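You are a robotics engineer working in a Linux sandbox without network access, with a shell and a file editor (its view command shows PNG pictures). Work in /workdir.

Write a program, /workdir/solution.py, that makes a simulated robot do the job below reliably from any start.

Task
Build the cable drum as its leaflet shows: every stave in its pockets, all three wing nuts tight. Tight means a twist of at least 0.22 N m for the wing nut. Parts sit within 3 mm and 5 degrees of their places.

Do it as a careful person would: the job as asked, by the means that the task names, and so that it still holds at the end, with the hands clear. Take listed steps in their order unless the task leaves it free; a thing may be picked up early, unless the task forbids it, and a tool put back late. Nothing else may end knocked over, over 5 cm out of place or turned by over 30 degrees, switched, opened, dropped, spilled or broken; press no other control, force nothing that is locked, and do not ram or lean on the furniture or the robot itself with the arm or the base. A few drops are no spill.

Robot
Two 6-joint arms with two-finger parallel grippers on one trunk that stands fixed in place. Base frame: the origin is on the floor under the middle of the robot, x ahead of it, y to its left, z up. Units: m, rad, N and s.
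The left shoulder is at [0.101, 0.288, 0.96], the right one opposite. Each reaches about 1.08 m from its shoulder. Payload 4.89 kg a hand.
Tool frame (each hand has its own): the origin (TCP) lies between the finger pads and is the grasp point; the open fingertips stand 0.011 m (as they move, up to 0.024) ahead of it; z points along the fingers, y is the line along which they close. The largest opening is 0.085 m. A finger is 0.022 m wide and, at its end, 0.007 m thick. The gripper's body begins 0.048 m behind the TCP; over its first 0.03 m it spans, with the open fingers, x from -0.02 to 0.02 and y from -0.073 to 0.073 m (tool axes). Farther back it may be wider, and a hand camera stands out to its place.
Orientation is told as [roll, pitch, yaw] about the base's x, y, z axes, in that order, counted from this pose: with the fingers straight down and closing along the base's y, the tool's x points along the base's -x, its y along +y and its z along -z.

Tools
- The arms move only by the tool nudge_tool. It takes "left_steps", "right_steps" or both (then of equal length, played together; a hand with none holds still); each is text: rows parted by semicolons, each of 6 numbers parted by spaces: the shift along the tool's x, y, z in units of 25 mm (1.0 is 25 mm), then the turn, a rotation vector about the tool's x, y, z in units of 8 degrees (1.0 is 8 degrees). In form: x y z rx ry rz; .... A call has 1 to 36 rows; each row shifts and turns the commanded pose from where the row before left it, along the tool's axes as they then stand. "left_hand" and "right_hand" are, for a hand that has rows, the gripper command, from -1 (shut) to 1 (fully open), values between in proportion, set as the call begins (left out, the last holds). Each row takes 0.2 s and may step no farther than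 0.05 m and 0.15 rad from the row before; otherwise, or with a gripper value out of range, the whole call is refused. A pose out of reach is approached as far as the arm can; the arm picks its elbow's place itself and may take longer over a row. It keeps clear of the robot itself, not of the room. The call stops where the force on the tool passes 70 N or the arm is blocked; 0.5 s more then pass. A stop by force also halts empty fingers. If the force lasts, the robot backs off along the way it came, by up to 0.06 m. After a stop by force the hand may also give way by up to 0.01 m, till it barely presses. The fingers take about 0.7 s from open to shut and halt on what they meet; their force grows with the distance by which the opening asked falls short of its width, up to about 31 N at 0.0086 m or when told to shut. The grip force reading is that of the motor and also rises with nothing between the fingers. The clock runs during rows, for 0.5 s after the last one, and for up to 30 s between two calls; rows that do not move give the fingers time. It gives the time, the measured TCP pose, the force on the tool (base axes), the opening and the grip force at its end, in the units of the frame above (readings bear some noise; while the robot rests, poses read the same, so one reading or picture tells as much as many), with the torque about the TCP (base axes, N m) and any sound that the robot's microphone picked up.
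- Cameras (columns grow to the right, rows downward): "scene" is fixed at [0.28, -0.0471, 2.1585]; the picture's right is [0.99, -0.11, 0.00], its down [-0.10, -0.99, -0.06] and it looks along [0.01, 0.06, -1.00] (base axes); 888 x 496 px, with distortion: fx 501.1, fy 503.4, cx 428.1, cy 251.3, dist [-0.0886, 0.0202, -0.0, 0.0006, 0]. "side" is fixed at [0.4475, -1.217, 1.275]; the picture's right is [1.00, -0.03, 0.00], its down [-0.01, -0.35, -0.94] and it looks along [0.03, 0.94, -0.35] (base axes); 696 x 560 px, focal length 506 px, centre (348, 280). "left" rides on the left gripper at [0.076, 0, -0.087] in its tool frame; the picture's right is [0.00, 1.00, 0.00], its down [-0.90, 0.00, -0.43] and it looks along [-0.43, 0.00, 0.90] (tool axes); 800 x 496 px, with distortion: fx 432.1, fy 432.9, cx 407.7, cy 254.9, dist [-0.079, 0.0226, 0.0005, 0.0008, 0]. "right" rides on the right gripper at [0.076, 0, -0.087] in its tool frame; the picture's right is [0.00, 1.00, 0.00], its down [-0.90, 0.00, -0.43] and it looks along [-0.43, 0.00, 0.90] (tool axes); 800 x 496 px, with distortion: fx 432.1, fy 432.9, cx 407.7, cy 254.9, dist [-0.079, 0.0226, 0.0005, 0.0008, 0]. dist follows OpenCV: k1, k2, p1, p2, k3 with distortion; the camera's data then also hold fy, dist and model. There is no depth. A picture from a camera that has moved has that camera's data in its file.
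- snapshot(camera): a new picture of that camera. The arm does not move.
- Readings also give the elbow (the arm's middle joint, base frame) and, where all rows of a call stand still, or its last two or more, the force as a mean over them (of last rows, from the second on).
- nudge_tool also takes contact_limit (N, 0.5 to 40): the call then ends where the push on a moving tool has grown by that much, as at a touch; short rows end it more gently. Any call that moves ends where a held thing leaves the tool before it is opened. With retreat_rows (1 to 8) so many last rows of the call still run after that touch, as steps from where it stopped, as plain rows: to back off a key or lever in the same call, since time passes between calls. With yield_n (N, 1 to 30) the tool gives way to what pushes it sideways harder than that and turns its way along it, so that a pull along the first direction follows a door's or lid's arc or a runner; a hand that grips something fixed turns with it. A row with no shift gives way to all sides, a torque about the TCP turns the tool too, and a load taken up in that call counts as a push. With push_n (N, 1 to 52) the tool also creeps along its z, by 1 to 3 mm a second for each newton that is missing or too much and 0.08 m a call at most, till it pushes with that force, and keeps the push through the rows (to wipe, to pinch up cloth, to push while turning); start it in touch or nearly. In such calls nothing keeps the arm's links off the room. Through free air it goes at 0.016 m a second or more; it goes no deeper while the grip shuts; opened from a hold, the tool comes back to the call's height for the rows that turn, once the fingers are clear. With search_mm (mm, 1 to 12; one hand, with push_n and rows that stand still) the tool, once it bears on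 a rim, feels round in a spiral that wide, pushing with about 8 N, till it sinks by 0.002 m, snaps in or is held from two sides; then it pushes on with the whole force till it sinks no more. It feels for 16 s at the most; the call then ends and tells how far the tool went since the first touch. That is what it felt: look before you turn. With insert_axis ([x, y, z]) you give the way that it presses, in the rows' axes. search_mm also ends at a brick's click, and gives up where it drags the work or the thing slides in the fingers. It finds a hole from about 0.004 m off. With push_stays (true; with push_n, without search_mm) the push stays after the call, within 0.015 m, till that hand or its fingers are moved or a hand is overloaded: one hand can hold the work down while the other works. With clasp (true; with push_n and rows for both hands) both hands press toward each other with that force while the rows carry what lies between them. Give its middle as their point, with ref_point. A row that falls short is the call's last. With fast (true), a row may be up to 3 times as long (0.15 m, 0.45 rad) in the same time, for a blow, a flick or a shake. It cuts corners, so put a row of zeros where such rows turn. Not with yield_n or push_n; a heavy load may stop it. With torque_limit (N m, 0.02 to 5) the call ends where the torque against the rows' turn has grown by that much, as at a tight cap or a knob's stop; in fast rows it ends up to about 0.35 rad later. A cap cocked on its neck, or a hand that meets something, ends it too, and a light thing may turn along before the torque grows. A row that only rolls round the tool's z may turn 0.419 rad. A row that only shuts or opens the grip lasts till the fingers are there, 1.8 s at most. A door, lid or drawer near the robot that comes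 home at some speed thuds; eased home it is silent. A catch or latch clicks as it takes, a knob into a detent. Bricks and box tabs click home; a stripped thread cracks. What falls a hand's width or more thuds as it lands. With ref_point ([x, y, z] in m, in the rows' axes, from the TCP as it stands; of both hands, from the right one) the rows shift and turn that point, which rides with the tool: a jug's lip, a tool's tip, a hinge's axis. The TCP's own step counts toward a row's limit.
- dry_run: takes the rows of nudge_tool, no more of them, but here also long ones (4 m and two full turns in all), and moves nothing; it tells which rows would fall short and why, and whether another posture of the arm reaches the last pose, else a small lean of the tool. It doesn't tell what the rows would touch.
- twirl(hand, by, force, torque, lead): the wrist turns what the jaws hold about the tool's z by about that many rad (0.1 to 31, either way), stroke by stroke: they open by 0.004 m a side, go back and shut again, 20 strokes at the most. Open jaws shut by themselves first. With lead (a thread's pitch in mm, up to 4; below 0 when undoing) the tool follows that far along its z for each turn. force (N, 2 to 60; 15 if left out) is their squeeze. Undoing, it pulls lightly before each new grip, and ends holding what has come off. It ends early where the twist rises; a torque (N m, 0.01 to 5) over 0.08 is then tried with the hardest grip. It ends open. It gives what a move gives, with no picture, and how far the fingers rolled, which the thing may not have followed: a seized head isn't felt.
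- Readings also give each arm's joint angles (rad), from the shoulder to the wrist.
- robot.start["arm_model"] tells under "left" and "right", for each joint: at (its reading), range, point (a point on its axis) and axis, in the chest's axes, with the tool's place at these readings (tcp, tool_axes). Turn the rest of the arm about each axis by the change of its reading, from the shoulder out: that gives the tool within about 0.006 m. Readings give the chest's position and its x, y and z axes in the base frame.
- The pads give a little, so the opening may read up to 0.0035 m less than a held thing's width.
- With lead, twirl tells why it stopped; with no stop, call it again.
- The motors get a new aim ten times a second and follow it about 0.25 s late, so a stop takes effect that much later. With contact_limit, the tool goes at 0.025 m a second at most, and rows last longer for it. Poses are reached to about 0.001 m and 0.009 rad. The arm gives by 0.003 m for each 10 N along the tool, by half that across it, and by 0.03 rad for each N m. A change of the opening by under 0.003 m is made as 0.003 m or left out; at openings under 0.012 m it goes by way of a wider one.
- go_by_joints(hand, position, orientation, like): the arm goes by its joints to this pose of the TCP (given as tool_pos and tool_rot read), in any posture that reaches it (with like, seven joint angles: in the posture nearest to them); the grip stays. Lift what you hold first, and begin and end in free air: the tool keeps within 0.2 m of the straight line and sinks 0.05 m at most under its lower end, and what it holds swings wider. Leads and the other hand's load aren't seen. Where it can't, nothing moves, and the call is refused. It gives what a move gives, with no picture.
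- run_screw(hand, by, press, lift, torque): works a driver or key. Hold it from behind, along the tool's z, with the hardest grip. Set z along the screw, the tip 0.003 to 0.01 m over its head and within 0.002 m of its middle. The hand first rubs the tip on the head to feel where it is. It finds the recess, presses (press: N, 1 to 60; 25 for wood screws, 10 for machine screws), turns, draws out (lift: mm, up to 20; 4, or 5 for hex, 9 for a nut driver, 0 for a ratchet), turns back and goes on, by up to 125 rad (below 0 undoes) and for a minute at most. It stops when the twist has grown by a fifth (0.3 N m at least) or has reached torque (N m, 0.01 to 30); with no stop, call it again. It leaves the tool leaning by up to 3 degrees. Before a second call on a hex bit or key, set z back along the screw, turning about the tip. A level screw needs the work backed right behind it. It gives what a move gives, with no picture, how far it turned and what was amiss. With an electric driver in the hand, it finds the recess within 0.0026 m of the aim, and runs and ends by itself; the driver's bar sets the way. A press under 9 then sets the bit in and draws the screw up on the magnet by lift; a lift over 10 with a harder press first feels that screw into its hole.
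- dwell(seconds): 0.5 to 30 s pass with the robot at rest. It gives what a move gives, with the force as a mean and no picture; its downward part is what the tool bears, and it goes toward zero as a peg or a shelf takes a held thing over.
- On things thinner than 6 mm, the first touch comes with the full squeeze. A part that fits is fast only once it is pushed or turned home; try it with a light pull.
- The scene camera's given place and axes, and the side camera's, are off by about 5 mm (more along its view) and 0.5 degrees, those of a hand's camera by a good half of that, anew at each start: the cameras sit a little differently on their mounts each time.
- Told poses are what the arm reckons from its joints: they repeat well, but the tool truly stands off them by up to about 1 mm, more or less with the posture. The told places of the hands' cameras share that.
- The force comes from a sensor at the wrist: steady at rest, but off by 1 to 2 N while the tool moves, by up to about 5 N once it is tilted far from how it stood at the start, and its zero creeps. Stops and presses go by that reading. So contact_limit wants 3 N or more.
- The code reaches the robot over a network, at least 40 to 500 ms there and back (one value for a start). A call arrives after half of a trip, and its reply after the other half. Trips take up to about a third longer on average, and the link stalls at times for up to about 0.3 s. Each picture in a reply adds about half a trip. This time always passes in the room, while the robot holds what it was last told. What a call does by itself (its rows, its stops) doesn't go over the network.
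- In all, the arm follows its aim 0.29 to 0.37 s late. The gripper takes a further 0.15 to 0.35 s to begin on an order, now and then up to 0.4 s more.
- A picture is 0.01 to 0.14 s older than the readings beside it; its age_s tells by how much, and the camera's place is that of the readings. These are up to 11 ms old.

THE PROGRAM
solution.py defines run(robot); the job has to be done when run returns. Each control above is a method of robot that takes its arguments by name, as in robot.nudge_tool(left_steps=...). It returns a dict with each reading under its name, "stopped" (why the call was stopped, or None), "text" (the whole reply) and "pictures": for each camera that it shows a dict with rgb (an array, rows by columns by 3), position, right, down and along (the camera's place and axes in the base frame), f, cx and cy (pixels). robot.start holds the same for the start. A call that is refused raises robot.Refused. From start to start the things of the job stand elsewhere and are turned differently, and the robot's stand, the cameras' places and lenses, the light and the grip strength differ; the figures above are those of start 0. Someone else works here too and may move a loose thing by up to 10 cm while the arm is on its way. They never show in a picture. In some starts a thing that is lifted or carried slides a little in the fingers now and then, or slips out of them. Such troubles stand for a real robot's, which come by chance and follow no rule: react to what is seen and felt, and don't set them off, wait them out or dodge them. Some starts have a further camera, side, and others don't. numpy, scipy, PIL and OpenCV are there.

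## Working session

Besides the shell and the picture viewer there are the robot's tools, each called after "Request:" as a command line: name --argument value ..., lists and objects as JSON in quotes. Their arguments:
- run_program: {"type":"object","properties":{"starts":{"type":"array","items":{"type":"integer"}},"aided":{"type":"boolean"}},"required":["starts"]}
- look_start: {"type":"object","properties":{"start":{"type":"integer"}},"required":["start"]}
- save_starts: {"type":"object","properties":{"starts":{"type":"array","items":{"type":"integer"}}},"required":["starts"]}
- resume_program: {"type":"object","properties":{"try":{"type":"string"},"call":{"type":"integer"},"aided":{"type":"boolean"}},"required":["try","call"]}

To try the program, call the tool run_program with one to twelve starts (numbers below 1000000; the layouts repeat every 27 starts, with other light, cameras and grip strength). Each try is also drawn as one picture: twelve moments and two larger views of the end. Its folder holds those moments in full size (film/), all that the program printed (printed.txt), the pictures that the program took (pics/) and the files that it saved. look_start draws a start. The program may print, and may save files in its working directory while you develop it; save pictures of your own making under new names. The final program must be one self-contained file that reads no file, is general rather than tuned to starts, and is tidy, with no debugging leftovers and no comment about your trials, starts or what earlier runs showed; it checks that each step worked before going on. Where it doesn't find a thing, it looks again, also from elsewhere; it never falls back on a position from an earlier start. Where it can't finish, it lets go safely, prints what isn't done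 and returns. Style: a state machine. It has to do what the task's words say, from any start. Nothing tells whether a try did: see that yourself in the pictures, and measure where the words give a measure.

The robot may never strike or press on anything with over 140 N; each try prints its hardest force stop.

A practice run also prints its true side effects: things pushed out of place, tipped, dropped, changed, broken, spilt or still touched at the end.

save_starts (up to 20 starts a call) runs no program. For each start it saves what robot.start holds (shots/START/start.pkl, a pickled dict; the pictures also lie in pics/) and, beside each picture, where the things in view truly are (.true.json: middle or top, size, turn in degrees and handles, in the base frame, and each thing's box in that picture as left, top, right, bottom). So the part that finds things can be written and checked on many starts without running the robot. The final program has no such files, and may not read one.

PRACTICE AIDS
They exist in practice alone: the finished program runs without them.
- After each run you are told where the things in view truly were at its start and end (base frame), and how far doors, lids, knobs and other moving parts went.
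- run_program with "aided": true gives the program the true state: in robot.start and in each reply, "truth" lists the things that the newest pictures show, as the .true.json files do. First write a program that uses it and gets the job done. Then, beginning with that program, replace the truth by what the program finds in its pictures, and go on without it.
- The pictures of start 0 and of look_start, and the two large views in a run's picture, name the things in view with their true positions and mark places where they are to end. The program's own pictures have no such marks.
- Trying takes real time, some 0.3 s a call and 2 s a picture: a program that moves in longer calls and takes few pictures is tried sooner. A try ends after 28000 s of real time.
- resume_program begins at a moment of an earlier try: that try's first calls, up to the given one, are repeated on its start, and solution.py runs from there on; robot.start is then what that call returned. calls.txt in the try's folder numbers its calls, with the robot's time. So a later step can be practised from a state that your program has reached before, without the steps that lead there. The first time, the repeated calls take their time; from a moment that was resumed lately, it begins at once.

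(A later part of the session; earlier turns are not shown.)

```bash
cd /workdir && wc -l src/* dev/*.py && cat src/a_geom.py
```

```text
   221 src/a_geom.py
   345 src/b_vision.py
   295 src/c_bench.py
   224 src/d_world.py
   183 src/e_plan.py
   161 src/f_arm.py
   382 src/g_job.py
     8 dev/around.py
    73 dev/base.py
     7 dev/build.py
    18 dev/calls.py
     2 dev/cfg.py
    29 dev/e7.py
    35 dev/e8.py
    10 dev/e9.py
    68 dev/fake.py
    82 dev/harness.py
    43 dev/holds.py
   158 dev/lib.py
    14 dev/mont.py
    70 dev/off.py
    28 dev/vis0.py
    43 dev/vis1.py
    45 dev/x_drops.py
  2544 total
"""Build the cable drum: base flange, nine staves, top flange, three washers, three wing nuts."""
import copy
import functools
from collections import namedtuple
from enum import Enum, auto

import cv2
import numpy as np
from scipy.spatial import ConvexHull
from scipy.spatial.transform import Rotation

deg = np.radians
ORIGIN = np.zeros(3)
EX, EY, EZ = np.eye(3)
LEVEL = EX + EY


class Trouble(Exception):
    """A step went wrong; the message says how."""


# ---------------------------------------------------------------- the kit (m)
FLANGE_R, FLANGE_T, AXLE_R = 0.125, 0.015, 0.0128
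POCKET_R, POCKET_L, POCKET_W, POCKET_D = 0.0753, 0.047, 0.0129, 0.008
BOLT_CIRCLE, BOLT_R, TIP_R, BOLT_H, HOLE_R, PITCH = 0.0503, 0.004, 0.003, 0.117, 0.0049, 0.00125
BUSH_R, BUSH_BORE, BUSH_H = 0.020, 0.013, 0.016
STAVE_W, STAVE_T, STAVE_L, BEVEL, BEVEL_L = 0.046, 0.012, 0.100, 0.0019, 0.003
RACK_STEP, RACK_HALF, RACK_H, RACK_FLOOR = (0.072, 0.055), (0.105, 0.071), 0.021, 0.006
WASHER_R, WASHER_T, WASHER_BORE = 0.014, 0.008, 0.0045
NUT_SPAN, NUT_R, NUT_H, NUT_WIDEST = 0.038, 0.008, 0.021, 0.0145
COVER_H = STAVE_L - 2 * POCKET_D + FLANGE_T     # top face of the top flange over that of the base
BOLT_OUT = BOLT_H - COVER_H                     # how far the bolts stand out of the top flange


# ---------------------------------------------------------------- poses
def rot(v):
    return Rotation.from_rotvec(v).as_matrix()


def rx(a):
    return rot(EX * a)


def ry(a):
    return rot(EY * a)


def rz(a):
    return rot(EZ * a)


def wrap(a, period=2 * np.pi):
    return (a + period / 2) % period - period / 2


def unit(v):
    return v / np.linalg.norm(v, axis=-1, keepdims=True)


def heading(v):
    return np.arctan2(v[1], v[0])


def outward(a):
    return np.array([np.cos(a), np.sin(a), 0.0])


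def angles(n):
    return np.arange(n) * 2 * np.pi / n


def ring(n):
    return np.array([outward(a) for a in angles(n)])


def apart(a, b):
    """Distance over the ground."""
    return np.linalg.norm(np.asarray(a)[..., :2] - np.asarray(b)[..., :2], axis=-1)


def swing(a, b):
    """Rotation vector of the shortest turn from direction a to direction b."""
    axis = np.cross(a, b)
    s = np.linalg.norm(axis)
    return np.zeros(3) if s < 1e-9 else axis / s * np.arctan2(s, a @ b)


def box(xs, ys, zs):
    return np.array([[x, y, z] for x in xs for y in ys for z in zs], float)


def cylinder(radius, low, high, centre=ORIGIN, n=24):
    return np.r_[ring(n) * radius + EZ * low, ring(n) * radius + EZ * high] + centre


class Pose:
    def __init__(self, p=(0, 0, 0), R=None):
        self.p = np.array(p, float)
        self.R = np.eye(3) if R is None else R

    def __matmul__(self, other):
        return Pose(self.p + self.R @ other.p, self.R @ other.R)

    def __call__(self, points):
        return np.asarray(points, float) @ self.R.T + self.p

    def inv(self):
        return Pose(-self.R.T @ self.p, self.R.T)

    def moved(self, shift):
        return Pose(self.p + shift, self.R)

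    def at_height(self, z):
        return Pose([self.p[0], self.p[1], z], self.R)

    def raised(self, by):
        return self.moved(EZ * by)

    def spun(self, angle):
        return Pose(self.p, self.R @ rz(angle))

    def nudged(self, twist):
        return self @ Pose(twist[:3], rot(twist[3:]))

    def angle_to(self, other):
        return Rotation.from_matrix(self.R.T @ other.R).magnitude()

    @property
    def yaw(self):
        return heading(self.R[:, 0])

    @property
    def lean(self):
        """Angle of the z axis to the vertical, whichever way it points."""
        return np.arccos(min(1.0, abs(self.R[2, 2])))


# A flange's pose: the middle of its top face, with x toward a bolt or a bolt hole.
BOLTS = ring(3) * BOLT_CIRCLE
POCKETS = [Pose(outward(a) * POCKET_R + EZ * (STAVE_L / 2 - POCKET_D), rz(a + np.pi / 2)) for a in angles(9) + deg(20)]
SLOTS = [Pose([i * RACK_STEP[0], j * RACK_STEP[1], RACK_FLOOR + STAVE_L / 2]) for j in (-1, 0, 1) for i in (-1, 0, 1)]


# ---------------------------------------------------------------- the robot
DOWN = np.diag([-1.0, 1.0, -1.0])
MIRROR = {"right": np.eye(3), "left": np.diag([1.0, -1.0, 1.0])}
ARM_BASE = np.array([0.06, -0.42, 0.96])        # of the right arm; the left one mirrors it
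SIDE, WRIST, HAND = 0.134, 0.100, 0.242
STRETCH, ROLL_LIMIT = 0.808, 2.95
OPEN, FINGER_HALF = 0.085, 0.011
CAMERA = Pose([0.076, 0, -0.087], ry(-np.arctan2(0.4306, 0.9025)) @ rz(np.pi / 2))


def facing(yaw=0.0, tilt=0.0):
    """Fingers down, then tilted toward the heading yaw; the camera rides on the side away from it."""
    return rz(yaw) @ ry(-tilt) @ DOWN


def fingertip(width):
    """How far the fingertips stand ahead of the TCP at this opening."""
    return np.sqrt(0.05715 ** 2 - (width / 2 - 0.0056) ** 2) - 0.0322


def finger_solids(width):
    """Pads, fingers and links as convex solids in the tool frame."""
    half, tip = width / 2, fingertip(width)
    solids = []
    for s in (1, -1):
        solids += [box((-FINGER_HALF, FINGER_HALF), (s * half, s * (half + 0.0068)), (tip - 0.038, tip)),
                   np.r_[box((-0.008, 0.008), (s * (half + 0.005), s * (half + 0.012)), (tip - 0.009,)),
                         box((-0.014, 0.014), (s * (half + 0.003), s * (half + 0.022)), (tip - 0.052, tip - 0.036))],
                   np.r_[box((-0.02, 0.02), (s * (half + 0.002), s * (half + 0.022)), (tip - 0.055, tip - 0.043)),
                         box((-0.014, 0.014), (s * 0.03, s * (0.052 + half / 2)), (-0.065,))]]
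    return solids


BODY = [box((-0.02, 0.02), (-0.073, 0.073), (-0.078, -0.048)), box((-0.055, 0.045), (-0.045, 0.045), (-0.16, -0.078)),
        CAMERA(box((-0.024, 0.024), (-0.024, 0.024), (-0.03, 0.003))), box((-0.05, 0.05), (-0.05, 0.05), (-0.3, -0.16))]

Posture = namedtuple("Posture", "stretch pitch bend roll wrists")


def posture(side, pose):
    """Elbow-up inverse kinematics, as far as planning needs it."""
    flip = MIRROR[side]
    R = flip @ pose.R @ flip
    outer = flip @ pose.p - HAND * R[:, 2]
    w = outer - ARM_BASE
    pan = heading(w) - np.arcsin(min(1.0, SIDE / np.hypot(w[0], w[1])))
    ahead, across = outward(pan), outward(pan + np.pi / 2)
    bend = np.arccos(np.clip(R[:, 2] @ across, -1, 1))
    dip = np.arctan2(-R[:, 2] @ ahead, -R[2, 2])
    link = ahead * np.cos(dip) - EZ * np.sin(dip)
    inner = outer - WRIST * link
    stretch = np.hypot((inner - ARM_BASE) @ ahead, inner[2] - ARM_BASE[2])
    roll = np.arctan2(R[:, 1] @ link, -R[:, 0] @ link) * flip[1, 1]
    return Posture(stretch, dip, bend, roll, np.array([outer, inner, inner - SIDE * across]) @ flip)


def reachable(side, pose):
    q = posture(side, pose)
    return 0.3 < q.stretch < STRETCH and abs(q.roll) < ROLL_LIMIT and 0.45 < q.bend < 2.7 and -1.2 < q.pitch < 0.9


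def drawn_in(side, pose):
    """The pose, drawn toward the arm's base as far as its reach demands."""
    inward = unit((MIRROR[side] @ ARM_BASE - pose.p) * LEVEL)
    for _ in range(5):
        excess = posture(side, pose).stretch - STRETCH
        if excess < 0:
            break
        pose = pose.moved(inward * (excess + 0.001))
    return pose


def distance_from(side, points):
    return apart(points, MIRROR[side] @ ARM_BASE)


def sides_by_distance(point):
    return sorted(MIRROR, key=lambda side: distance_from(side, point))
```

```bash
cd /workdir && cat src/b_vision.py
```

```text
# ---------------------------------------------------------------- pictures
MAT = np.array([0.63, 1.0, 0.83])               # colour of the bench mat once a camera's cast is taken out
CHANNELS = {"red": (1, 0, 0),                   # wood against the mat and against holes
            "bare": (1, -MAT[0], 0),            # anything but the mat
            "warm": (0.5, 0.5, -(1 + MAT[0]) / (2 * MAT[2])),       # wood and brass against the mat
            "brass": (0.3, 0.3, -1)}            # brass and staves against the flanges


class View:
    """One picture of a hand camera, with the camera's pose in the base frame."""

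    def __init__(self, picture, tool=Pose(), mount=CAMERA, width=OPEN, balance=(1, 1, 1)):
        self.rgb = cv2.GaussianBlur(picture["rgb"] * np.array(balance, np.float32), (0, 0), 0.7)
        self.focal = np.array([picture["f"], picture.get("fy", picture["f"])], float)
        self.centre = np.array([picture["cx"], picture["cy"]], float)
        self.dist = np.array(picture.get("dist", np.zeros(5)), float)
        self.tool, self.camera = tool, tool @ mount
        self.images = {name: self.rgb @ np.array(weights, np.float32) for name, weights in CHANNELS.items()}
        light = cv2.GaussianBlur(self.rgb.max(2), (0, 0), 0.8) + 6
        bare, warm = (cv2.GaussianBlur(self.images[name], (0, 0), 0.8) / light for name in ("bare", "warm"))
        red, _, blue = cv2.split(cv2.GaussianBlur(self.rgb, (0, 0), 0.8))
        amber = np.clip(14 * (0.52 - blue / (red + 1)), -1, 1)      # staves and nuts are more amber than the flanges
        masks = {"is_warm": warm > 0.2, "is_grey": (bare > 0.13) & (warm <= 0.2), "is_mat": (bare <= 0.13) & (warm <= 0.2),
                 "is_amber": (warm > 0.2) & (amber > 0.3), "is_wood": (warm > 0.2) & (amber <= 0.3)}
        self.images.update({name: mask.astype(np.float32) for name, mask in masks.items()}, colour=self.rgb, amber=amber,
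                           steel=100 * self.rgb.min(2) / (light + 2))
        self.shown = 1 - self.fill([tool(s) for s in finger_solids(width)], 1)
        self.shown[:3], self.shown[-3:], self.shown[:, :3], self.shown[:, -3:] = 0, 0, 0, 0

    def project(self, points):
        q = (np.asarray(points) - self.camera.p) @ self.camera.R
        depth = np.maximum(q[..., 2], 1e-3)
        x, y = np.clip(q[..., 0] / depth, -3, 3), np.clip(q[..., 1] / depth, -3, 3)
        r = x * x + y * y
        k1, k2, p1, p2, k3 = self.dist
        gain = 1 + r * (k1 + r * (k2 + r * k3))
        return np.stack([x * gain + 2 * p1 * x * y + p2 * (r + 2 * x * x),
                         y * gain + p1 * (r + 2 * y * y) + 2 * p2 * x * y], -1) * self.focal + self.centre

    @staticmethod
    def sample(image, pixels):
        grid = np.asarray(pixels, np.float32)
        flat = grid.reshape(-1, grid.shape[-2], 2)
        values = cv2.remap(image, flat[..., 0], flat[..., 1], cv2.INTER_LINEAR, borderValue=0)
        return values.reshape(grid.shape[:-1] + image.shape[2:])

    def fill(self, solids, grow):
        """Mask of convex solids, given by their corners in the base frame."""
        mask = np.zeros(self.rgb.shape[:2], np.uint8)
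        for corners in solids:
            hull = cv2.convexHull(np.round(self.project(corners) * 8).astype(np.int32))
            cv2.fillConvexPoly(mask, hull, 1, shift=3)
        return cv2.dilate(mask, np.ones((2 * grow + 1,) * 2, np.uint8)).astype(np.float32)

    def behind(self, solids, grow=2):
        """The same view without what these solids hide."""
        view = copy.copy(self)
        view.shown = self.shown * (1 - self.fill(solids, grow))
        return view


def gather(views, points, *names):
    """The mean of each named image at these points over the views that show them, and how many views do."""
    sums = np.zeros((len(names) + 1,) + np.shape(points)[:-1], np.float32)
    for view in views:
        pixels = view.project(points)
        shown = view.sample(view.shown, pixels) > 0.99
        sums += np.array([view.sample(view.images[name], pixels) for name in names] + [shown]) * shown
    return (*(sums[:-1] / np.maximum(sums[-1], 1)), sums[-1])


def share(views, points, name):
    """The mean of an image over the points of each set, as far as they are shown."""
    values, count = gather(views, points, name)
    return (values * count).sum(-1) / np.maximum(count.sum(-1), 1)


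# ---------------------------------------------------------------- shapes
def line(a, b, count, bright, margin=0.08):
    """Points of an edge, each with the edge's direction and the way to its brighter side."""
    a, b = np.array(a, float), np.array(b, float)
    return np.array([[a + (b - a) * t, unit(b - a), bright] for t in np.linspace(margin, 1 - margin, count)])


def circle(centre, radius, count, bright):
    return np.array([[centre + e * radius, np.cross(EZ, e), bright * e] for e in ring(count)])


def rectangle(pose, half_x, half_y, counts, bright):
    edges = []
    for s in (1, -1):
        edges.append(line(pose((-half_x, s * half_y, 0)), pose((half_x, s * half_y, 0)), counts[0], s * bright * pose.R[:, 1]))
        edges.append(line(pose((s * half_x, -half_y, 0)), pose((s * half_x, half_y, 0)), counts[1], s * bright * pose.R[:, 0], 0.25))
    return np.concatenate(edges)


class Drawing:
    """A part known by fixed edges, which show in one channel."""

    def __init__(self, channel, edges):
        self.channel, self.fixed = channel, np.concatenate(edges)

    def edges(self, view, pose):
        return self.fixed


class Outline:
    """A part known by the outline of a few convex pieces."""

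    def __init__(self, channel, pieces):
        self.channel, self.pieces = channel, pieces

    def edges(self, view, pose):
        eye = pose.inv()(view.camera.p)
        flats = [view.project(pose(p)).astype(np.float32) for p in self.pieces]
        orders = [cv2.convexHull(f, returnPoints=False).ravel() for f in flats]
        found = []
        for k, (piece, flat, order) in enumerate(zip(self.pieces, flats, orders)):
            others = [f[o] for j, (f, o) in enumerate(zip(flats, orders)) if j != k]
            for i, j in zip(order, np.roll(order, -1)):
                count = int(min(16, np.ceil(np.linalg.norm(flat[j] - flat[i]) / 4 - 0.3)))
                if count < 1:
                    continue
                along = unit(piece[j] - piece[i])
                inward = unit(np.cross(along, piece[i] - eye))
                inward *= np.sign(inward @ (piece.mean(0) - piece[i]))
                for t in (np.arange(count) + 0.5) / count:
                    pixel = tuple(map(float, flat[i] + (flat[j] - flat[i]) * t))
                    if all(cv2.pointPolygonTest(o, pixel, True) < -2 for o in others):
                        found.append([piece[i] + (piece[j] - piece[i]) * t, along, inward])
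        return np.array(found).reshape(-1, 3, 3)


class Block:
    """A convex part known by all the edges that face the camera."""

    def __init__(self, corners):
        hull = ConvexHull(corners)
        self.channel = "colour"
        self.creases = [(*corners[np.intersect1d(hull.simplices[i], hull.simplices[j])], hull.equations[[i, j]])
                        for i, near in enumerate(hull.neighbors) for j in near
                        if i < j and hull.equations[i, :3] @ hull.equations[j, :3] < 0.999]

    def edges(self, view, pose):
        eye, found = pose.inv()(view.camera.p), [np.zeros((0, 3, 3))]
        for a, b, planes in self.creases:
            count = int(min(12, np.linalg.norm(np.subtract(*view.project(pose([a, b])))) / 4))
            if count > 2 and (planes @ np.r_[eye, 1] > 0.001).any():
                found.append(line(a, b, count, unit(np.cross(b - a, a - eye))))
        return np.concatenate(found)


def finger_edges():
    """The light strip on each open finger and the far edges of its pad, in the tool frame."""
    half, tip, root = 0.0426, 0.011, -0.0265
    edges = []
    for s in (1, -1):
        inner, outer = s * (half + 0.00144), s * (half + 0.0065)
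        edges += [line((FINGER_HALF, inner, root), (FINGER_HALF, inner, tip - 0.002), 14, s * EY),
                  line((FINGER_HALF, outer, root), (FINGER_HALF, outer, tip - 0.002), 14, -s * EY),
                  line((FINGER_HALF, inner, root), (FINGER_HALF, outer, root), 7, EZ, 0.2),
                  line((-FINGER_HALF, s * half, root), (-FINGER_HALF, s * half, tip - 0.002), 14, EX),
                  line((-0.008, s * half, tip), (0.008, s * half, tip), 7, EZ)]
    return edges


def nut_pieces():
    """Origin in the middle of the base, z up the bore, x along the wings."""
    wing = np.array([[7.1, 3.0], [14.9, 7.4], [19.0, 14.3], [18.1, 20.1], [12.2, 21.2], [5.2, 10.0]]) / 1000
    hub = np.r_[ring(16) * 0.0086, ring(16) * 0.0072 + EZ * 0.0102]
    return [hub] + [np.array([[s * u, v, h] for u, h in wing for v in (-0.0022, 0.0022)]) for s in (1, -1)]


def stave_corners():
    """Origin in the middle, x along the width, y through the thickness, z along the length."""
    w, t, h = STAVE_W / 2, STAVE_T / 2, STAVE_L / 2
    return np.r_[box((-w, w), (-t, t), (BEVEL_L - h, h - BEVEL_L)), box((BEVEL - w, w - BEVEL), (BEVEL - t, t - BEVEL), (-h, h))]


PIECES = {"stave": [stave_corners()], "nut": nut_pieces(), "washer": [cylinder(WASHER_R, 0, WASHER_T)],
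          "cover": [cylinder(FLANGE_R, -FLANGE_T, 0, n=48), cylinder(BUSH_R, 0, BUSH_H)],
          "base": [cylinder(FLANGE_R, -FLANGE_T, 0, n=48)] + [cylinder(BOLT_R, 0, BOLT_H, b, 8) for b in BOLTS],
          "rack": [box((-RACK_HALF[0], RACK_HALF[0]), (-RACK_HALF[1], RACK_HALF[1]), (0, RACK_H))]}

FINGERS = Drawing("colour", finger_edges())
RIM = Drawing("red", [circle(ORIGIN, FLANGE_R, 90, -1)])
POCKET_RING = Drawing("red", [rectangle(p.at_height(0), POCKET_L / 2, POCKET_W / 2, (8, 3), 1) for p in POCKETS])
BASE = Drawing("red", [RIM.fixed, POCKET_RING.fixed, circle(ORIGIN, AXLE_R, 20, 1)])
COVER = Drawing("red", [RIM.fixed] + [circle(b, HOLE_R, 20, 1) for b in BOLTS])
BOLT_END = Outline("steel", [np.r_[cylinder(BOLT_R, 0, BOLT_OUT - 0.003), ring(24) * TIP_R + EZ * BOLT_OUT]])
BOLT_ENDS = Outline("steel", [BOLT_END.pieces[0] + b + EZ * COVER_H for b in BOLTS])
RACK = Outline("bare", PIECES["rack"])
RACKED = Drawing("red", [rectangle(s.raised(STAVE_L / 2), (STAVE_W - BEVEL) / 2, (STAVE_T - BEVEL) / 2, (6, 2), -1) for s in SLOTS]
                 + [rectangle(s.at_height(RACK_H), POCKET_L / 2, POCKET_W / 2, (6, 2), 1) for s in SLOTS])
WASHER = Drawing("steel", [circle(EZ * WASHER_T, WASHER_R - 0.0002, 48, -1), circle(EZ * WASHER_T, WASHER_BORE, 20, 1)])
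NUT = Outline("brass", PIECES["nut"])
STAVE = Outline("brass", PIECES["stave"])
STAVE_CLOSE = Block(stave_corners())


# ---------------------------------------------------------------- fitting shapes to pictures
def seek(view, shape, pose, reach):
    """Look across each of the shape's edges for the strongest step in the picture."""
    edges = shape.edges(view, pose)
    if len(edges):
        edges = edges[view.sample(view.shown, view.project(pose(edges[:, 0]))) > 0.99]
    if not len(edges):
        return np.zeros((0, 3)), np.zeros((0, 2)), np.zeros((0, 2)), 0
    pixels = view.project(pose(edges[:, 0]))
    along = unit(view.project(pose(edges[:, 0] + 1e-4 * edges[:, 1])) - pixels)
    normal = along[:, ::-1] * (1, -1)
    side = ((view.project(pose(edges[:, 0] + 1e-4 * edges[:, 2])) - pixels) * normal).sum(1)
    normal[side < 0] *= -1
    steps = np.arange(-reach - 1.5, reach + 1.6, 0.5)
    lines = pixels[:, None] + steps[None, :, None] * normal[:, None]
    profile = np.mean([view.sample(view.images[shape.channel], lines + k * along[:, None]) for k in (-1.2, 0, 1.2)], axis=0)
    slope = profile[:, 2:] - profile[:, :-2]
    if slope.ndim == 3:
        slope = np.linalg.norm(slope, axis=2)
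    rows, peak = np.arange(len(slope)), slope[:, 1:-1].argmax(1) + 1
    before, top, after = slope[rows, peak - 1], slope[rows, peak], slope[rows, peak + 1]
    offset = steps[peak + 1] + 0.25 * (before - after) / np.minimum(before - 2 * top + after, -1e-6)
    good = (top > 2.5) & (top >= before) & (top >= after)
    return edges[good, 0], (pixels + normal * offset[:, None])[good], normal[good], len(edges)


Fit = namedtuple("Fit", "pose support count")
ON_PLANE = np.array([0.004, 0.004, 0, 0, 0, 0.05])


def fit(views, shape, pose, slack, reaches=(6, 3, 2), frame=None):
    """Move the shape onto the edges seen. slack: how far it may shift and turn along the frame's axes (0: not)."""
    slack = np.array(slack, float)
    free = np.eye(6)[slack > 0] * slack[slack > 0, None]
    x = np.zeros(len(free))
    frame = frame or pose
    within = frame.inv() @ pose

    def posed(x):
        return frame.nudged(x @ free) @ within

    def misses(x):
        now = posed(x)
        return np.concatenate([((v.project(now(p)) - q) * n).sum(1) for v, (p, q, n, _) in zip(views, seen)])

    for reach in reaches:
        seen = [seek(v, shape, posed(x), reach) for v in views]
        for scale in (reach / 2, reach / 3, reach / 4, reach / 4):
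            r = misses(x)
            J = np.array([(misses(x + 1e-3 * e) - r) * 1e3 for e in np.eye(len(x))]).T
            weight = 0.5 / (1 + (r / scale) ** 2)
            x = x - np.linalg.solve(J.T @ (J * weight[:, None]) + np.eye(len(x)), J.T @ (r * weight) + x)
    count = int((np.abs(misses(x)) < 0.9).sum())
    return Fit(posed(x), count / max(1, sum(s[3] for s in seen)), count)


def best_fit(fits):
    return max(fits, key=lambda f: f.count * f.support)


def in_colour(shape):
    """The same shape, sought by any step in colour: sharper, but only for a close start."""
    shape = copy.copy(shape)
    shape.channel = "colour"
    return shape


def track(views, shape, pose, slack, frame=None):
    """A fit from a start that is a few pixels off at the most."""
    rough = fit(views, shape, pose, slack, (5, 3), frame)
    return fit(views, in_colour(shape), rough.pose, np.array(slack) / 2, (2,), rough.pose @ pose.inv() @ (frame or pose))


def best_guess(views, shape, guesses, step, limit=25):
    """The pose under which the two sides of the shape's edges differ most."""
    frames = np.array([np.r_[g.R.T, [g.p]] for g in guesses])
    score = np.zeros(len(guesses))
    for view in views:
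        edges = shape.edges(view, guesses[len(guesses) // 2])
        if len(edges):
            sides = [view.project(np.c_[edges[:, 0] + s * edges[:, 2], np.ones(len(edges))] @ frames) for s in (step, -step)]
            bright, dark = (view.sample(view.images[shape.channel], pixels) for pixels in sides)
            contrast = np.linalg.norm(bright - dark, axis=2) if bright.ndim == 3 else bright - dark
            shown = np.minimum(*(view.sample(view.shown, pixels) for pixels in sides)) > 0.99
            score += (np.clip(contrast, -limit / 4, limit) * shown).sum(1)
    return guesses[score.argmax()]


def around(pose, *spans, frame=None):
    """Poses on a grid about this one; a span is (axis of the frame, 0 to 5; reach; step)."""
    frame = frame or pose
    within = frame.inv() @ pose
    twists = np.zeros((1, 6))
    for axis, reach, step in spans:
        count = round(reach / step)
        twists = (twists[:, None] + np.outer(np.arange(-count, count + 1) * step, np.eye(6)[axis])).reshape(-1, 6)
    turns = Rotation.from_rotvec(twists[:, 3:]).as_matrix()
    return [frame @ Pose(t[:3], R) @ within for t, R in zip(twists, turns)]


def placed(p, R, points):
    """The points under each of many poses, which are given as an array of places and an array of turns."""
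    return points @ R.transpose(0, 2, 1) + p[:, None]


def evolve(score, p, R, shift, turn, flock=200, brood=12):
    """Random search: the best poses of each region are shaken ever more gently. Gives (score, pose), the best first."""
    rng, value = np.random.default_rng(0), score(p, R)
    order = np.argsort(-value)
    regions = np.round(np.c_[p / (3 * shift), np.abs(R[:, 2]) / (3 * turn)])
    order = order[np.sort(np.unique(regions[order], axis=0, return_index=True)[1])]
    for scale in np.geomspace(1, 0.06, 30):
        order = order[:int(flock * max(scale, 0.3))]
        p, R, value = p[order], R[order], value[order]
        ps = np.repeat(p, brood, 0) + rng.normal(0, shift * scale, (len(p) * brood, 3))
        Rs = Rotation.from_rotvec(rng.normal(0, turn * scale, ps.shape)).as_matrix() @ np.repeat(R, brood, 0)
        values = score(ps, Rs)
        best = values.reshape(-1, brood).argmax(1) + np.arange(len(p)) * brood
        better = values[best] > value
        p[better], R[better], value[better] = ps[best[better]], Rs[best[better]], values[best[better]]
        order = np.argsort(-value)
    return [(value[i], Pose(p[i], R[i])) for i in order]


def find_mount(pictures):
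    """Where the camera truly sits on its hand, from the open fingers in its pictures."""
    views = [View(p) for p in pictures]
    for view in views:
        view.shown = np.ones_like(view.shown)
        view.images["light"] = 60 * np.log(view.rgb.min(2) + 10)
    strips = Drawing("light", [FINGERS.fixed[FINGERS.fixed[:, 0, 0] == FINGER_HALF]])
    shifts = around(Pose(), (0, 0.009, 0.0006), (1, 0.009, 0.0006), (2, 0.009, 0.0015))
    slack = [0.005] * 3 + [0.004] * 3
    rough = fit(views, FINGERS, best_guess(views, strips, shifts, 0.0008), slack, (4, 2)).pose
    found = max((fit(views, FINGERS, pose, slack, (3, 2, 2)) for pose in around(rough, (2, 0.009, 0.0015))), key=lambda f: f.count)
    return found.pose.inv() @ CAMERA if found.support > 0.8 else None


def find_balance(pictures):
    """Gains that give the bench mat its true colour in this camera's pictures."""
    rgb = np.concatenate([cv2.blur(v.rgb, (7, 7))[v.shown > 0] for v in map(View, pictures)])
    mat = rgb[(rgb[:, 0] < 0.75 * rgb[:, 1]) & (rgb[:, 2] < 1.05 * rgb[:, 1]) & (rgb[:, 1] > 25)]
    return MAT / np.median(mat / mat[:, 1:2], axis=0) if len(mat) > 20000 else None
```

```bash
cd /workdir && cat src/c_bench.py
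```

```text
# ---------------------------------------------------------------- finding things on the bench
class Plan:
    """A grid laid over the bench."""

    def __init__(self, low, high, cell):
        self.low, self.cell = np.array(low[:2], float), cell
        self.xy = np.stack(np.meshgrid(*(np.arange(low[i], high[i], cell) for i in (0, 1)), indexing="ij"), -1)
        self.shape = self.xy.shape[:2]

    def points(self, z):
        return np.dstack([self.xy, np.full(self.shape, z)])

    def index(self, points):
        cells = np.round((np.asarray(points)[..., :2] - self.low) / self.cell).astype(int)
        return np.clip(cells[..., 0], 0, self.shape[0] - 1), np.clip(cells[..., 1], 0, self.shape[1] - 1)

    def offsets(self, reach):
        steps = np.arange(-int(reach / self.cell) - 1, int(reach / self.cell) + 2) * self.cell
        return np.stack(np.meshgrid(steps, steps, [0.0], indexing="ij"), -1)[:, :, 0]

    def mean(self, image, kernel):
        return cv2.filter2D(image, -1, kernel.astype(np.float32) / kernel.sum(), borderType=cv2.BORDER_CONSTANT)

    def ring_mean(self, image, inner, outer):
        radius = apart(self.offsets(outer), ORIGIN)
        return self.mean(image, (radius >= inner) & (radius <= outer))

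    def grown(self, image, by):
        return cv2.dilate(image, (apart(self.offsets(by), ORIGIN) <= by + 1e-6).astype(np.uint8))

    def room(self, mask):
        """For each cell of a mask, the distance to the nearest cell outside it."""
        return cv2.distanceTransform(mask.astype(np.uint8), cv2.DIST_L2, 5) * self.cell

    def peaks(self, score, least, spacing):
        score, found = score.copy(), []
        while score.max() > least and len(found) < 12:
            found.append(np.unravel_index(score.argmax(), self.shape))
            score[apart(self.xy, self.xy[found[-1]]) < spacing] = -np.inf
        return found

    def heights(self, solids):
        """The top of the highest solid over each cell; 0 where there is none."""
        tops = np.zeros(self.shape, np.float32)
        for corners in sorted(solids, key=lambda c: c[:, 2].max()):
            cells = np.round((corners[:, 1::-1] - self.low[::-1]) / self.cell * 8).astype(np.int32)
            cv2.fillConvexPoly(tops, cv2.convexHull(cells), float(corners[:, 2].max()), shift=3)
        return tops


REACH_LOW, REACH_HIGH = (0.4, -0.75), (1.3, 0.85)
PLAN = Plan(REACH_LOW, REACH_HIGH, 0.002)
ROUGH = Plan(REACH_LOW, REACH_HIGH, 0.005)


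class Part:
    def __init__(self, kind, pose):
        self.kind, self.pose = kind, pose

    @property
    def upright(self):
        return self.pose.lean < 0.3

    @property
    def middle(self):
        return self.pose(EZ * {"nut": NUT_H / 2, "washer": WASHER_T / 2}.get(self.kind, 0))

    @property
    def corners(self):
        return self.pose(np.concatenate(PIECES[self.kind]))


def solids_of(parts):
    return [part.pose(piece) for part in parts for piece in PIECES[part.kind]]


LEVELS = np.arange(0.66, 0.96, 0.0125)


def find_cover(views):
    """The top flange, however it lies: a steel bush in the middle of a wooden disc."""
    bushes = []
    for z in LEVELS:
        grey, warm, _ = gather(views, ROUGH.points(z), "is_grey", "is_warm")
        likeness = ROUGH.ring_mean(grey, BUSH_BORE, BUSH_R) + ROUGH.ring_mean(warm, 0.03, 0.1)
        bushes += [[*ROUGH.xy[cell], z] for cell in ROUGH.peaks(likeness, 1.1, 0.03)]
    if not bushes:
        return None
    R = np.array([rot(outward(a) * deg(lean)) for lean in (0, 7, 15, 25, 35, 45, 55) for a in angles(1 + min(lean, 15))] * len(bushes))
    p = np.repeat(bushes, len(R) // len(bushes), 0) - R[:, :, 2] * BUSH_H

    def score(p, R):
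        inner, outer = (gather(views, placed(p, R, ring(30) * (FLANGE_R + s)), "red")[0] for s in (-0.003, 0.003))
        return (np.clip(inner - outer, -10, 60).mean(1) / 60 + share(views, placed(p, R, ring(12) * 0.11), "is_warm")
                + share(views, placed(p, R, ring(8) * (BUSH_R + BUSH_BORE) / 2 + EZ * BUSH_H), "is_grey"))

    disc = best_fit(fit(views, RIM, pose, (0.004, 0.004, 0.004, 0.03, 0.03, 0)) for _, pose in evolve(score, p, R, 0.006, 0.05, 60)[:4])
    if disc.support < 0.4:
        return None
    holes = np.concatenate([b + np.r_[ring(12) * 0.003, ring(6) * 0.010] for b in BOLTS])
    turns = around(disc.pose, (5, deg(60), deg(1)))
    return turns[share(views, [t(holes) for t in turns], "is_wood").argmin()]


def find_base(views):
    """The wooden disc that lies flat in these views, at whatever height."""
    scores = []
    for z in LEVELS:
        warm, count = gather(views, ROUGH.points(z), "is_warm")
        wood = (2 * warm - 1) * (count > 0)
        scores.append(ROUGH.ring_mean(wood, FLANGE_R - 0.022, FLANGE_R - 0.003) - ROUGH.ring_mean(wood, FLANGE_R + 0.003, FLANGE_R + 0.022))
    for cell in ROUGH.peaks(np.max(scores, axis=0), 0.7, 0.2):
        guess = Pose([*ROUGH.xy[cell], LEVELS[np.argmax([s[cell] for s in scores])]])
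        guess = best_guess(views, RIM, around(guess, (0, 0.018, 0.003), (1, 0.018, 0.003), (2, 0.03, 0.003)), 0.003, 60)
        disc = fit(views, RIM, guess, (0.01, 0.01, 0.01, 0, 0, 0))
        if disc.support > 0.4:
            return turn_of_base(views, disc.pose)
    return None


def turn_of_base(views, disc):
    """The pockets give the turn up to a ninth; the bolts stand in every third gap."""
    guess = best_guess(views, POCKET_RING, around(disc, (5, deg(20), deg(1))), 0.002)
    base = fit(views, BASE, guess, (0.003, 0.003, 0.003, 0, 0, 0.03), (3, 2)).pose

    def bolts_seen(pose):
        axes = pose(np.concatenate([b + np.outer(np.linspace(0.01, BOLT_H - 0.004, 20), EZ) for b in BOLTS]))
        total = 0
        for view in views:
            aside = 2 * BOLT_R * unit(np.cross(axes - view.camera.p, EZ))
            on, left, right = (view.sample(view.rgb, view.project(axes + s * aside)) for s in (0, 1, -1))
            ridge = np.minimum(np.linalg.norm(on - left, axis=1), np.linalg.norm(on - right, axis=1))
            total += np.minimum(ridge, 40) @ view.sample(view.shown, view.project(axes))
        return total

    return max((base.spun(deg(a)) for a in (0, 40, 80)), key=bolts_seen)


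def find_rack(views, z, last=None):
    """The dark rack, with or without staves in it."""
    grey, mat, bare, _ = gather(views, ROUGH.points(z + RACK_H), "is_grey", "is_mat", "bare")
    dark = ((grey > 0.3) & (mat < 0.1) & (bare < 45)).astype(np.float32)
    guesses = [(np.inf, last)] if last else []
    for yaw in np.arange(0, np.pi, deg(5)):
        beyond = (np.abs(ROUGH.offsets(0.16) @ rz(yaw))[..., :2] - RACK_HALF).max(-1)
        inside, border = beyond < 0, (beyond > 0) & (beyond < 0.02)
        score = np.minimum(2 * ROUGH.mean(dark, inside), 0.8) - 2 * ROUGH.mean(mat, inside) - 2 * ROUGH.mean(dark, border) + ROUGH.mean(mat, border)
        guesses.append((score.max(), Pose([*ROUGH.xy[np.unravel_index(score.argmax(), ROUGH.shape)], z], rz(yaw))))
    fits = []
    for score, guess in sorted(guesses, key=lambda g: -g[0])[:5]:
        guess = best_guess(views, RACK, around(guess, (0, 0.018, 0.003), (1, 0.018, 0.003), (5, deg(4.5), deg(1.5))), 0.003, 10)
        staves = solids_of(Part("stave", guess @ slot) for slot in SLOTS)
        fits.append(fit([v.behind(staves) for v in views], RACK, guess, (0.005, 0.005, 0, 0, 0, 0.03)))
    best = max(fits, key=lambda f: f.count)
    if best.support < 0.25:
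        return None
    guess = best_guess(views, RACKED, around(best.pose, (0, 0.012, 0.002), (1, 0.012, 0.002), (5, deg(3), deg(1))), 0.002, 40)
    return fit(views, RACKED, guess, ON_PLANE, (3, 2)).pose


def rested(kind, R):
    """The pose of a part that is turned so, with its middle over the origin and its lowest point level with it."""
    part = Part(kind, Pose(ORIGIN, R))
    return part.pose.moved(-part.middle * LEVEL - EZ * part.corners[:, 2].min())


# A nut comes to rest on its side, upright, on its wing tips, on one wing or upside down.
NUT_RESTS = [rested("nut", R) for R in (rx(deg(90)), rx(0), rx(deg(118)), rx(deg(97)) @ rz(deg(16)), rx(deg(97)) @ rz(deg(-16)),
                                        ry(deg(49)), rx(np.pi))]
NUT_BODY = np.concatenate([0.75 * piece + 0.25 * piece.mean(0) for piece in PIECES["nut"]])


def fit_nut(views, spot):
    """The nut that rests near this spot of a level surface, in the attitude that suits the pictures best."""
    views = sorted(views, key=lambda v: (gather([v], spot + ring(8) * 0.02)[0].sum() < 4, np.linalg.norm(v.camera.p - spot)))[:3]
    steps = np.arange(-5, 6) * 0.0015
    p = np.tile(spot + box(steps, steps, (0,)), (36, 1))
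    R = np.repeat([rz(a) for a in angles(36)], len(steps) ** 2, 0)
    fits = []
    for rank, rest in enumerate(NUT_RESTS):
        body = placed(p, R, rest(NUT_BODY))
        best = (2 * share(views, body, "is_warm") + share(views, body, "is_amber")).argmax()
        guess = Pose(p[best], R[best]) @ rest
        each = [fit([view], NUT, guess, (0.004, 0.004, 0, 0, 0, 0.2), (5, 3, 2), Pose(spot)) for view in views]
        fits.append((sum(f.count * f.support for f in each) * (1.1 if rank < 2 else 1), best_fit(each)))
    return max(fits, key=lambda f: f[0])[1]


def fit_washer(views, spot):
    return best_fit(fit([view], WASHER, Pose(spot), (0.004, 0.004, 0, 0, 0, 0)) for view in views)


def find_small_parts(views, region, z, ground):
    """Washers and nuts on a level surface of this colour class, the surest first."""
    brass = "is_amber" if ground == "is_wood" else "is_warm"
    plain, grey, warm, count = gather(views, PLAN.points(z + WASHER_T), ground, "is_grey", brass)
    seen = ((count > 0) & region).astype(np.float32)

    def ring_share(image, inner, outer):
        return PLAN.ring_mean(image * seen, inner, outer) / np.maximum(PLAN.ring_mean(seen, inner, outer), 0.4)

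    if ground == "is_grey":
        spots = [best_guess(views, in_colour(WASHER), [Pose(p) for p in PLAN.points(z)[region]], 0.0012).p]
    else:
        score = (ring_share(grey, 0.0065, 0.0125) - ring_share(grey, 0.016, 0.02)) * (ring_share(plain, 0.016, 0.022) > 0.4)
        spots = [np.array([*PLAN.xy[cell], z]) for cell in PLAN.peaks(score, 0.5, 0.025)]
    fits = [("washer", fit_washer(views, spot)) for spot in spots]
    score = (ring_share(warm, 0, 0.017) - ring_share(warm, 0.024, 0.028)) * (ring_share(plain, 0.022, 0.028) > 0.4)
    for cell in PLAN.peaks(score, 0.12, 0.035)[:6]:
        weight = warm * seen * (apart(PLAN.xy, PLAN.xy[cell]) < 0.024)
        fits.append(("nut", fit_nut(views, np.array([*np.tensordot(weight, PLAN.xy, 2) / weight.sum(), z]))))
    return [Part(kind, f.pose) for kind, f in sorted(fits, key=lambda f: -f[1].support) if f.support > 0.55 and f.count > 12]


class StaveSearch:
    """Explains the amber in the pictures stave by stave."""

    HALF = np.array([STAVE_W, STAVE_T, STAVE_L]) / 2
    BODY = box((-0.0195, -0.007, 0.007, 0.0195), (-0.0035, 0.0035), np.linspace(-0.046, 0.046, 6))
    SIGNS = box((-1, 1), (-1, 1), (-1, 1))
    EDGES = np.argwhere(np.tril((SIGNS[:, None] != SIGNS).sum(2) == 1))

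    def __init__(self, views, flanges):
        self.views, self.found = views, []
        self.votes = [v.shown * np.where(v.images["is_warm"] > 0, np.where(v.fill(flanges, 2) > 0, v.images["amber"], 1), -2) for v in views]
        self.tones = [np.log(v.rgb[..., 0] + 10) for v in views]
        self.fresh = [v.shown.copy() for v in views]

    def accept(self, pose):
        """What this stave explains counts for less from now on."""
        self.found.append(pose)
        for view, votes, fresh in zip(self.views, self.votes, self.fresh):
            np.minimum(votes, 1 - 0.6 * view.fill([pose(stave_corners())], 2), out=votes)
            cv2.polylines(fresh, view.project(pose(self.SIGNS * self.HALF))[self.EDGES].round().astype(np.int32), False, 0, 5)

    def by_colour(self, points):
        total = count = 0
        for view, votes in zip(self.views, self.votes):
            pixels = view.project(points)
            total, count = total + view.sample(votes, pixels).mean(-1), count + view.sample(view.shown, pixels).mean(-1)
        return total / np.maximum(count, min(3, len(self.views) - 0.5))

    def by_edges(self, p, R):
        corners, total, count = placed(p, R, self.SIGNS * (self.HALF - 0.0004)), 0, 0
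        for view, tone, fresh in zip(self.views, self.tones, self.fresh):
            eye = np.einsum("ni,nij->nj", view.camera.p - p, R)
            a, b = view.project(corners)[:, self.EDGES].astype(np.float32).transpose(2, 0, 1, 3)
            length = np.linalg.norm(b - a, axis=2) + 0.01
            weight = np.tile(np.sqrt(length) * (eye[:, None] * self.SIGNS[self.EDGES].mean(1) > self.HALF).any(2), 4)
            across = np.tile((b - a)[..., ::-1] * np.float32((2, -2)) / length[..., None], (4, 1))
            pixels = np.concatenate([a + (b - a) * t for t in (0.12, 0.37, 0.63, 0.88)], axis=1)
            step = np.minimum(4 * np.abs(view.sample(tone, pixels + across) - view.sample(tone, pixels - across)), 1)
            total = total + np.average(step * view.sample(fresh, pixels), 1, weight + 1e-6)
            count = count + np.average(view.sample(view.shown, pixels), 1, weight + 1e-6)
        return total / np.maximum(count, min(3, len(self.views) - 0.5))

    def standing_in(self, place, lean):
        """The pose of the stave in a slot or a pocket, where it stands straight or leans by this much; None if there is none."""
        poses = [place @ Pose(EZ * -0.042, rx(a)) @ Pose(EZ * 0.042) for a in (0, lean, -lean)]
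        p, R = np.array([pose.p for pose in poses]), np.array([pose.R for pose in poses])
        colour = self.by_colour(placed(p, R, self.BODY[self.BODY[:, 2] > -0.035]))
        return poses[np.argmax(colour + self.by_edges(p, R) + (0.05, 0, 0))] if colour.max() > 0.62 else None

    def stray(self, floor, region):
        """The pose of one more stave, which rests anyhow on this height map; None if there is none."""
        rng, ground = np.random.default_rng(0), floor[region].min()
        cells = np.concatenate([ROUGH.points(z)[region[PLAN.index(ROUGH.xy)]] for z in ground + np.arange(0.006, 0.125, 0.008)])
        cells = cells[cells[:, 2] > floor[PLAN.index(cells)]]
        cells = cells[np.concatenate([self.by_colour(c[:, None]) for c in np.array_split(cells, len(cells) // 20000 + 1)]) > 0.45]
        if len(cells) < 10:
            return None
        R = Rotation.from_quat(rng.normal(size=(15000, 4))).as_matrix()
        for k, attitude in enumerate((rx(0), rx(np.pi / 2), ry(np.pi / 2))):
            R[k::6] = Rotation.from_rotvec(rng.uniform(0, np.pi, (2500, 1)) * EZ).as_matrix() @ attitude
        p = cells[rng.integers(len(cells), size=len(R))] + R[:, :, 2] * rng.uniform(-0.035, 0.035, (len(R), 1))

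        def score(p, R):
            body = placed(p, R, self.BODY)
            over = body[..., 2] - floor[PLAN.index(body)]
            sunk, afloat = np.maximum(-over, 0).mean(1), np.maximum(over.min(1) - 0.005, 0)
            shared = sum((np.abs(other.inv()(body)) < self.HALF + 0.001).all(2).mean(1) for other in self.found)
            return self.by_colour(body) + self.by_edges(p, R) - 90 * sunk - 3 * afloat - shared - 2 * (~region[PLAN.index(body)]).mean(1)

        distinct = []
        for value, pose in evolve(score, p, R, 0.007, 0.2):
            if all(np.linalg.norm(pose.p - other.p) > 0.004 or np.abs(pose.R.T @ other.R).diagonal().min() < 0.99 for _, other in distinct):
                distinct.append((value, pose))
        views = [v.behind([other(stave_corners()) for other in self.found], 0) for v in self.views]
        fits = [(value, fit(views, STAVE_CLOSE, pose, [0.002] * 3 + [0.04] * 3, (3, 2))) for value, pose in distinct[:8]]
        value, best = max(fits, key=lambda f: f[0] + f[1].support)
        if value < 0.9 or best.support < 0.42:
            return None
        return best.pose if best.pose.R[2, 2] > 0 else best.pose @ Pose(ORIGIN, rx(np.pi))
```

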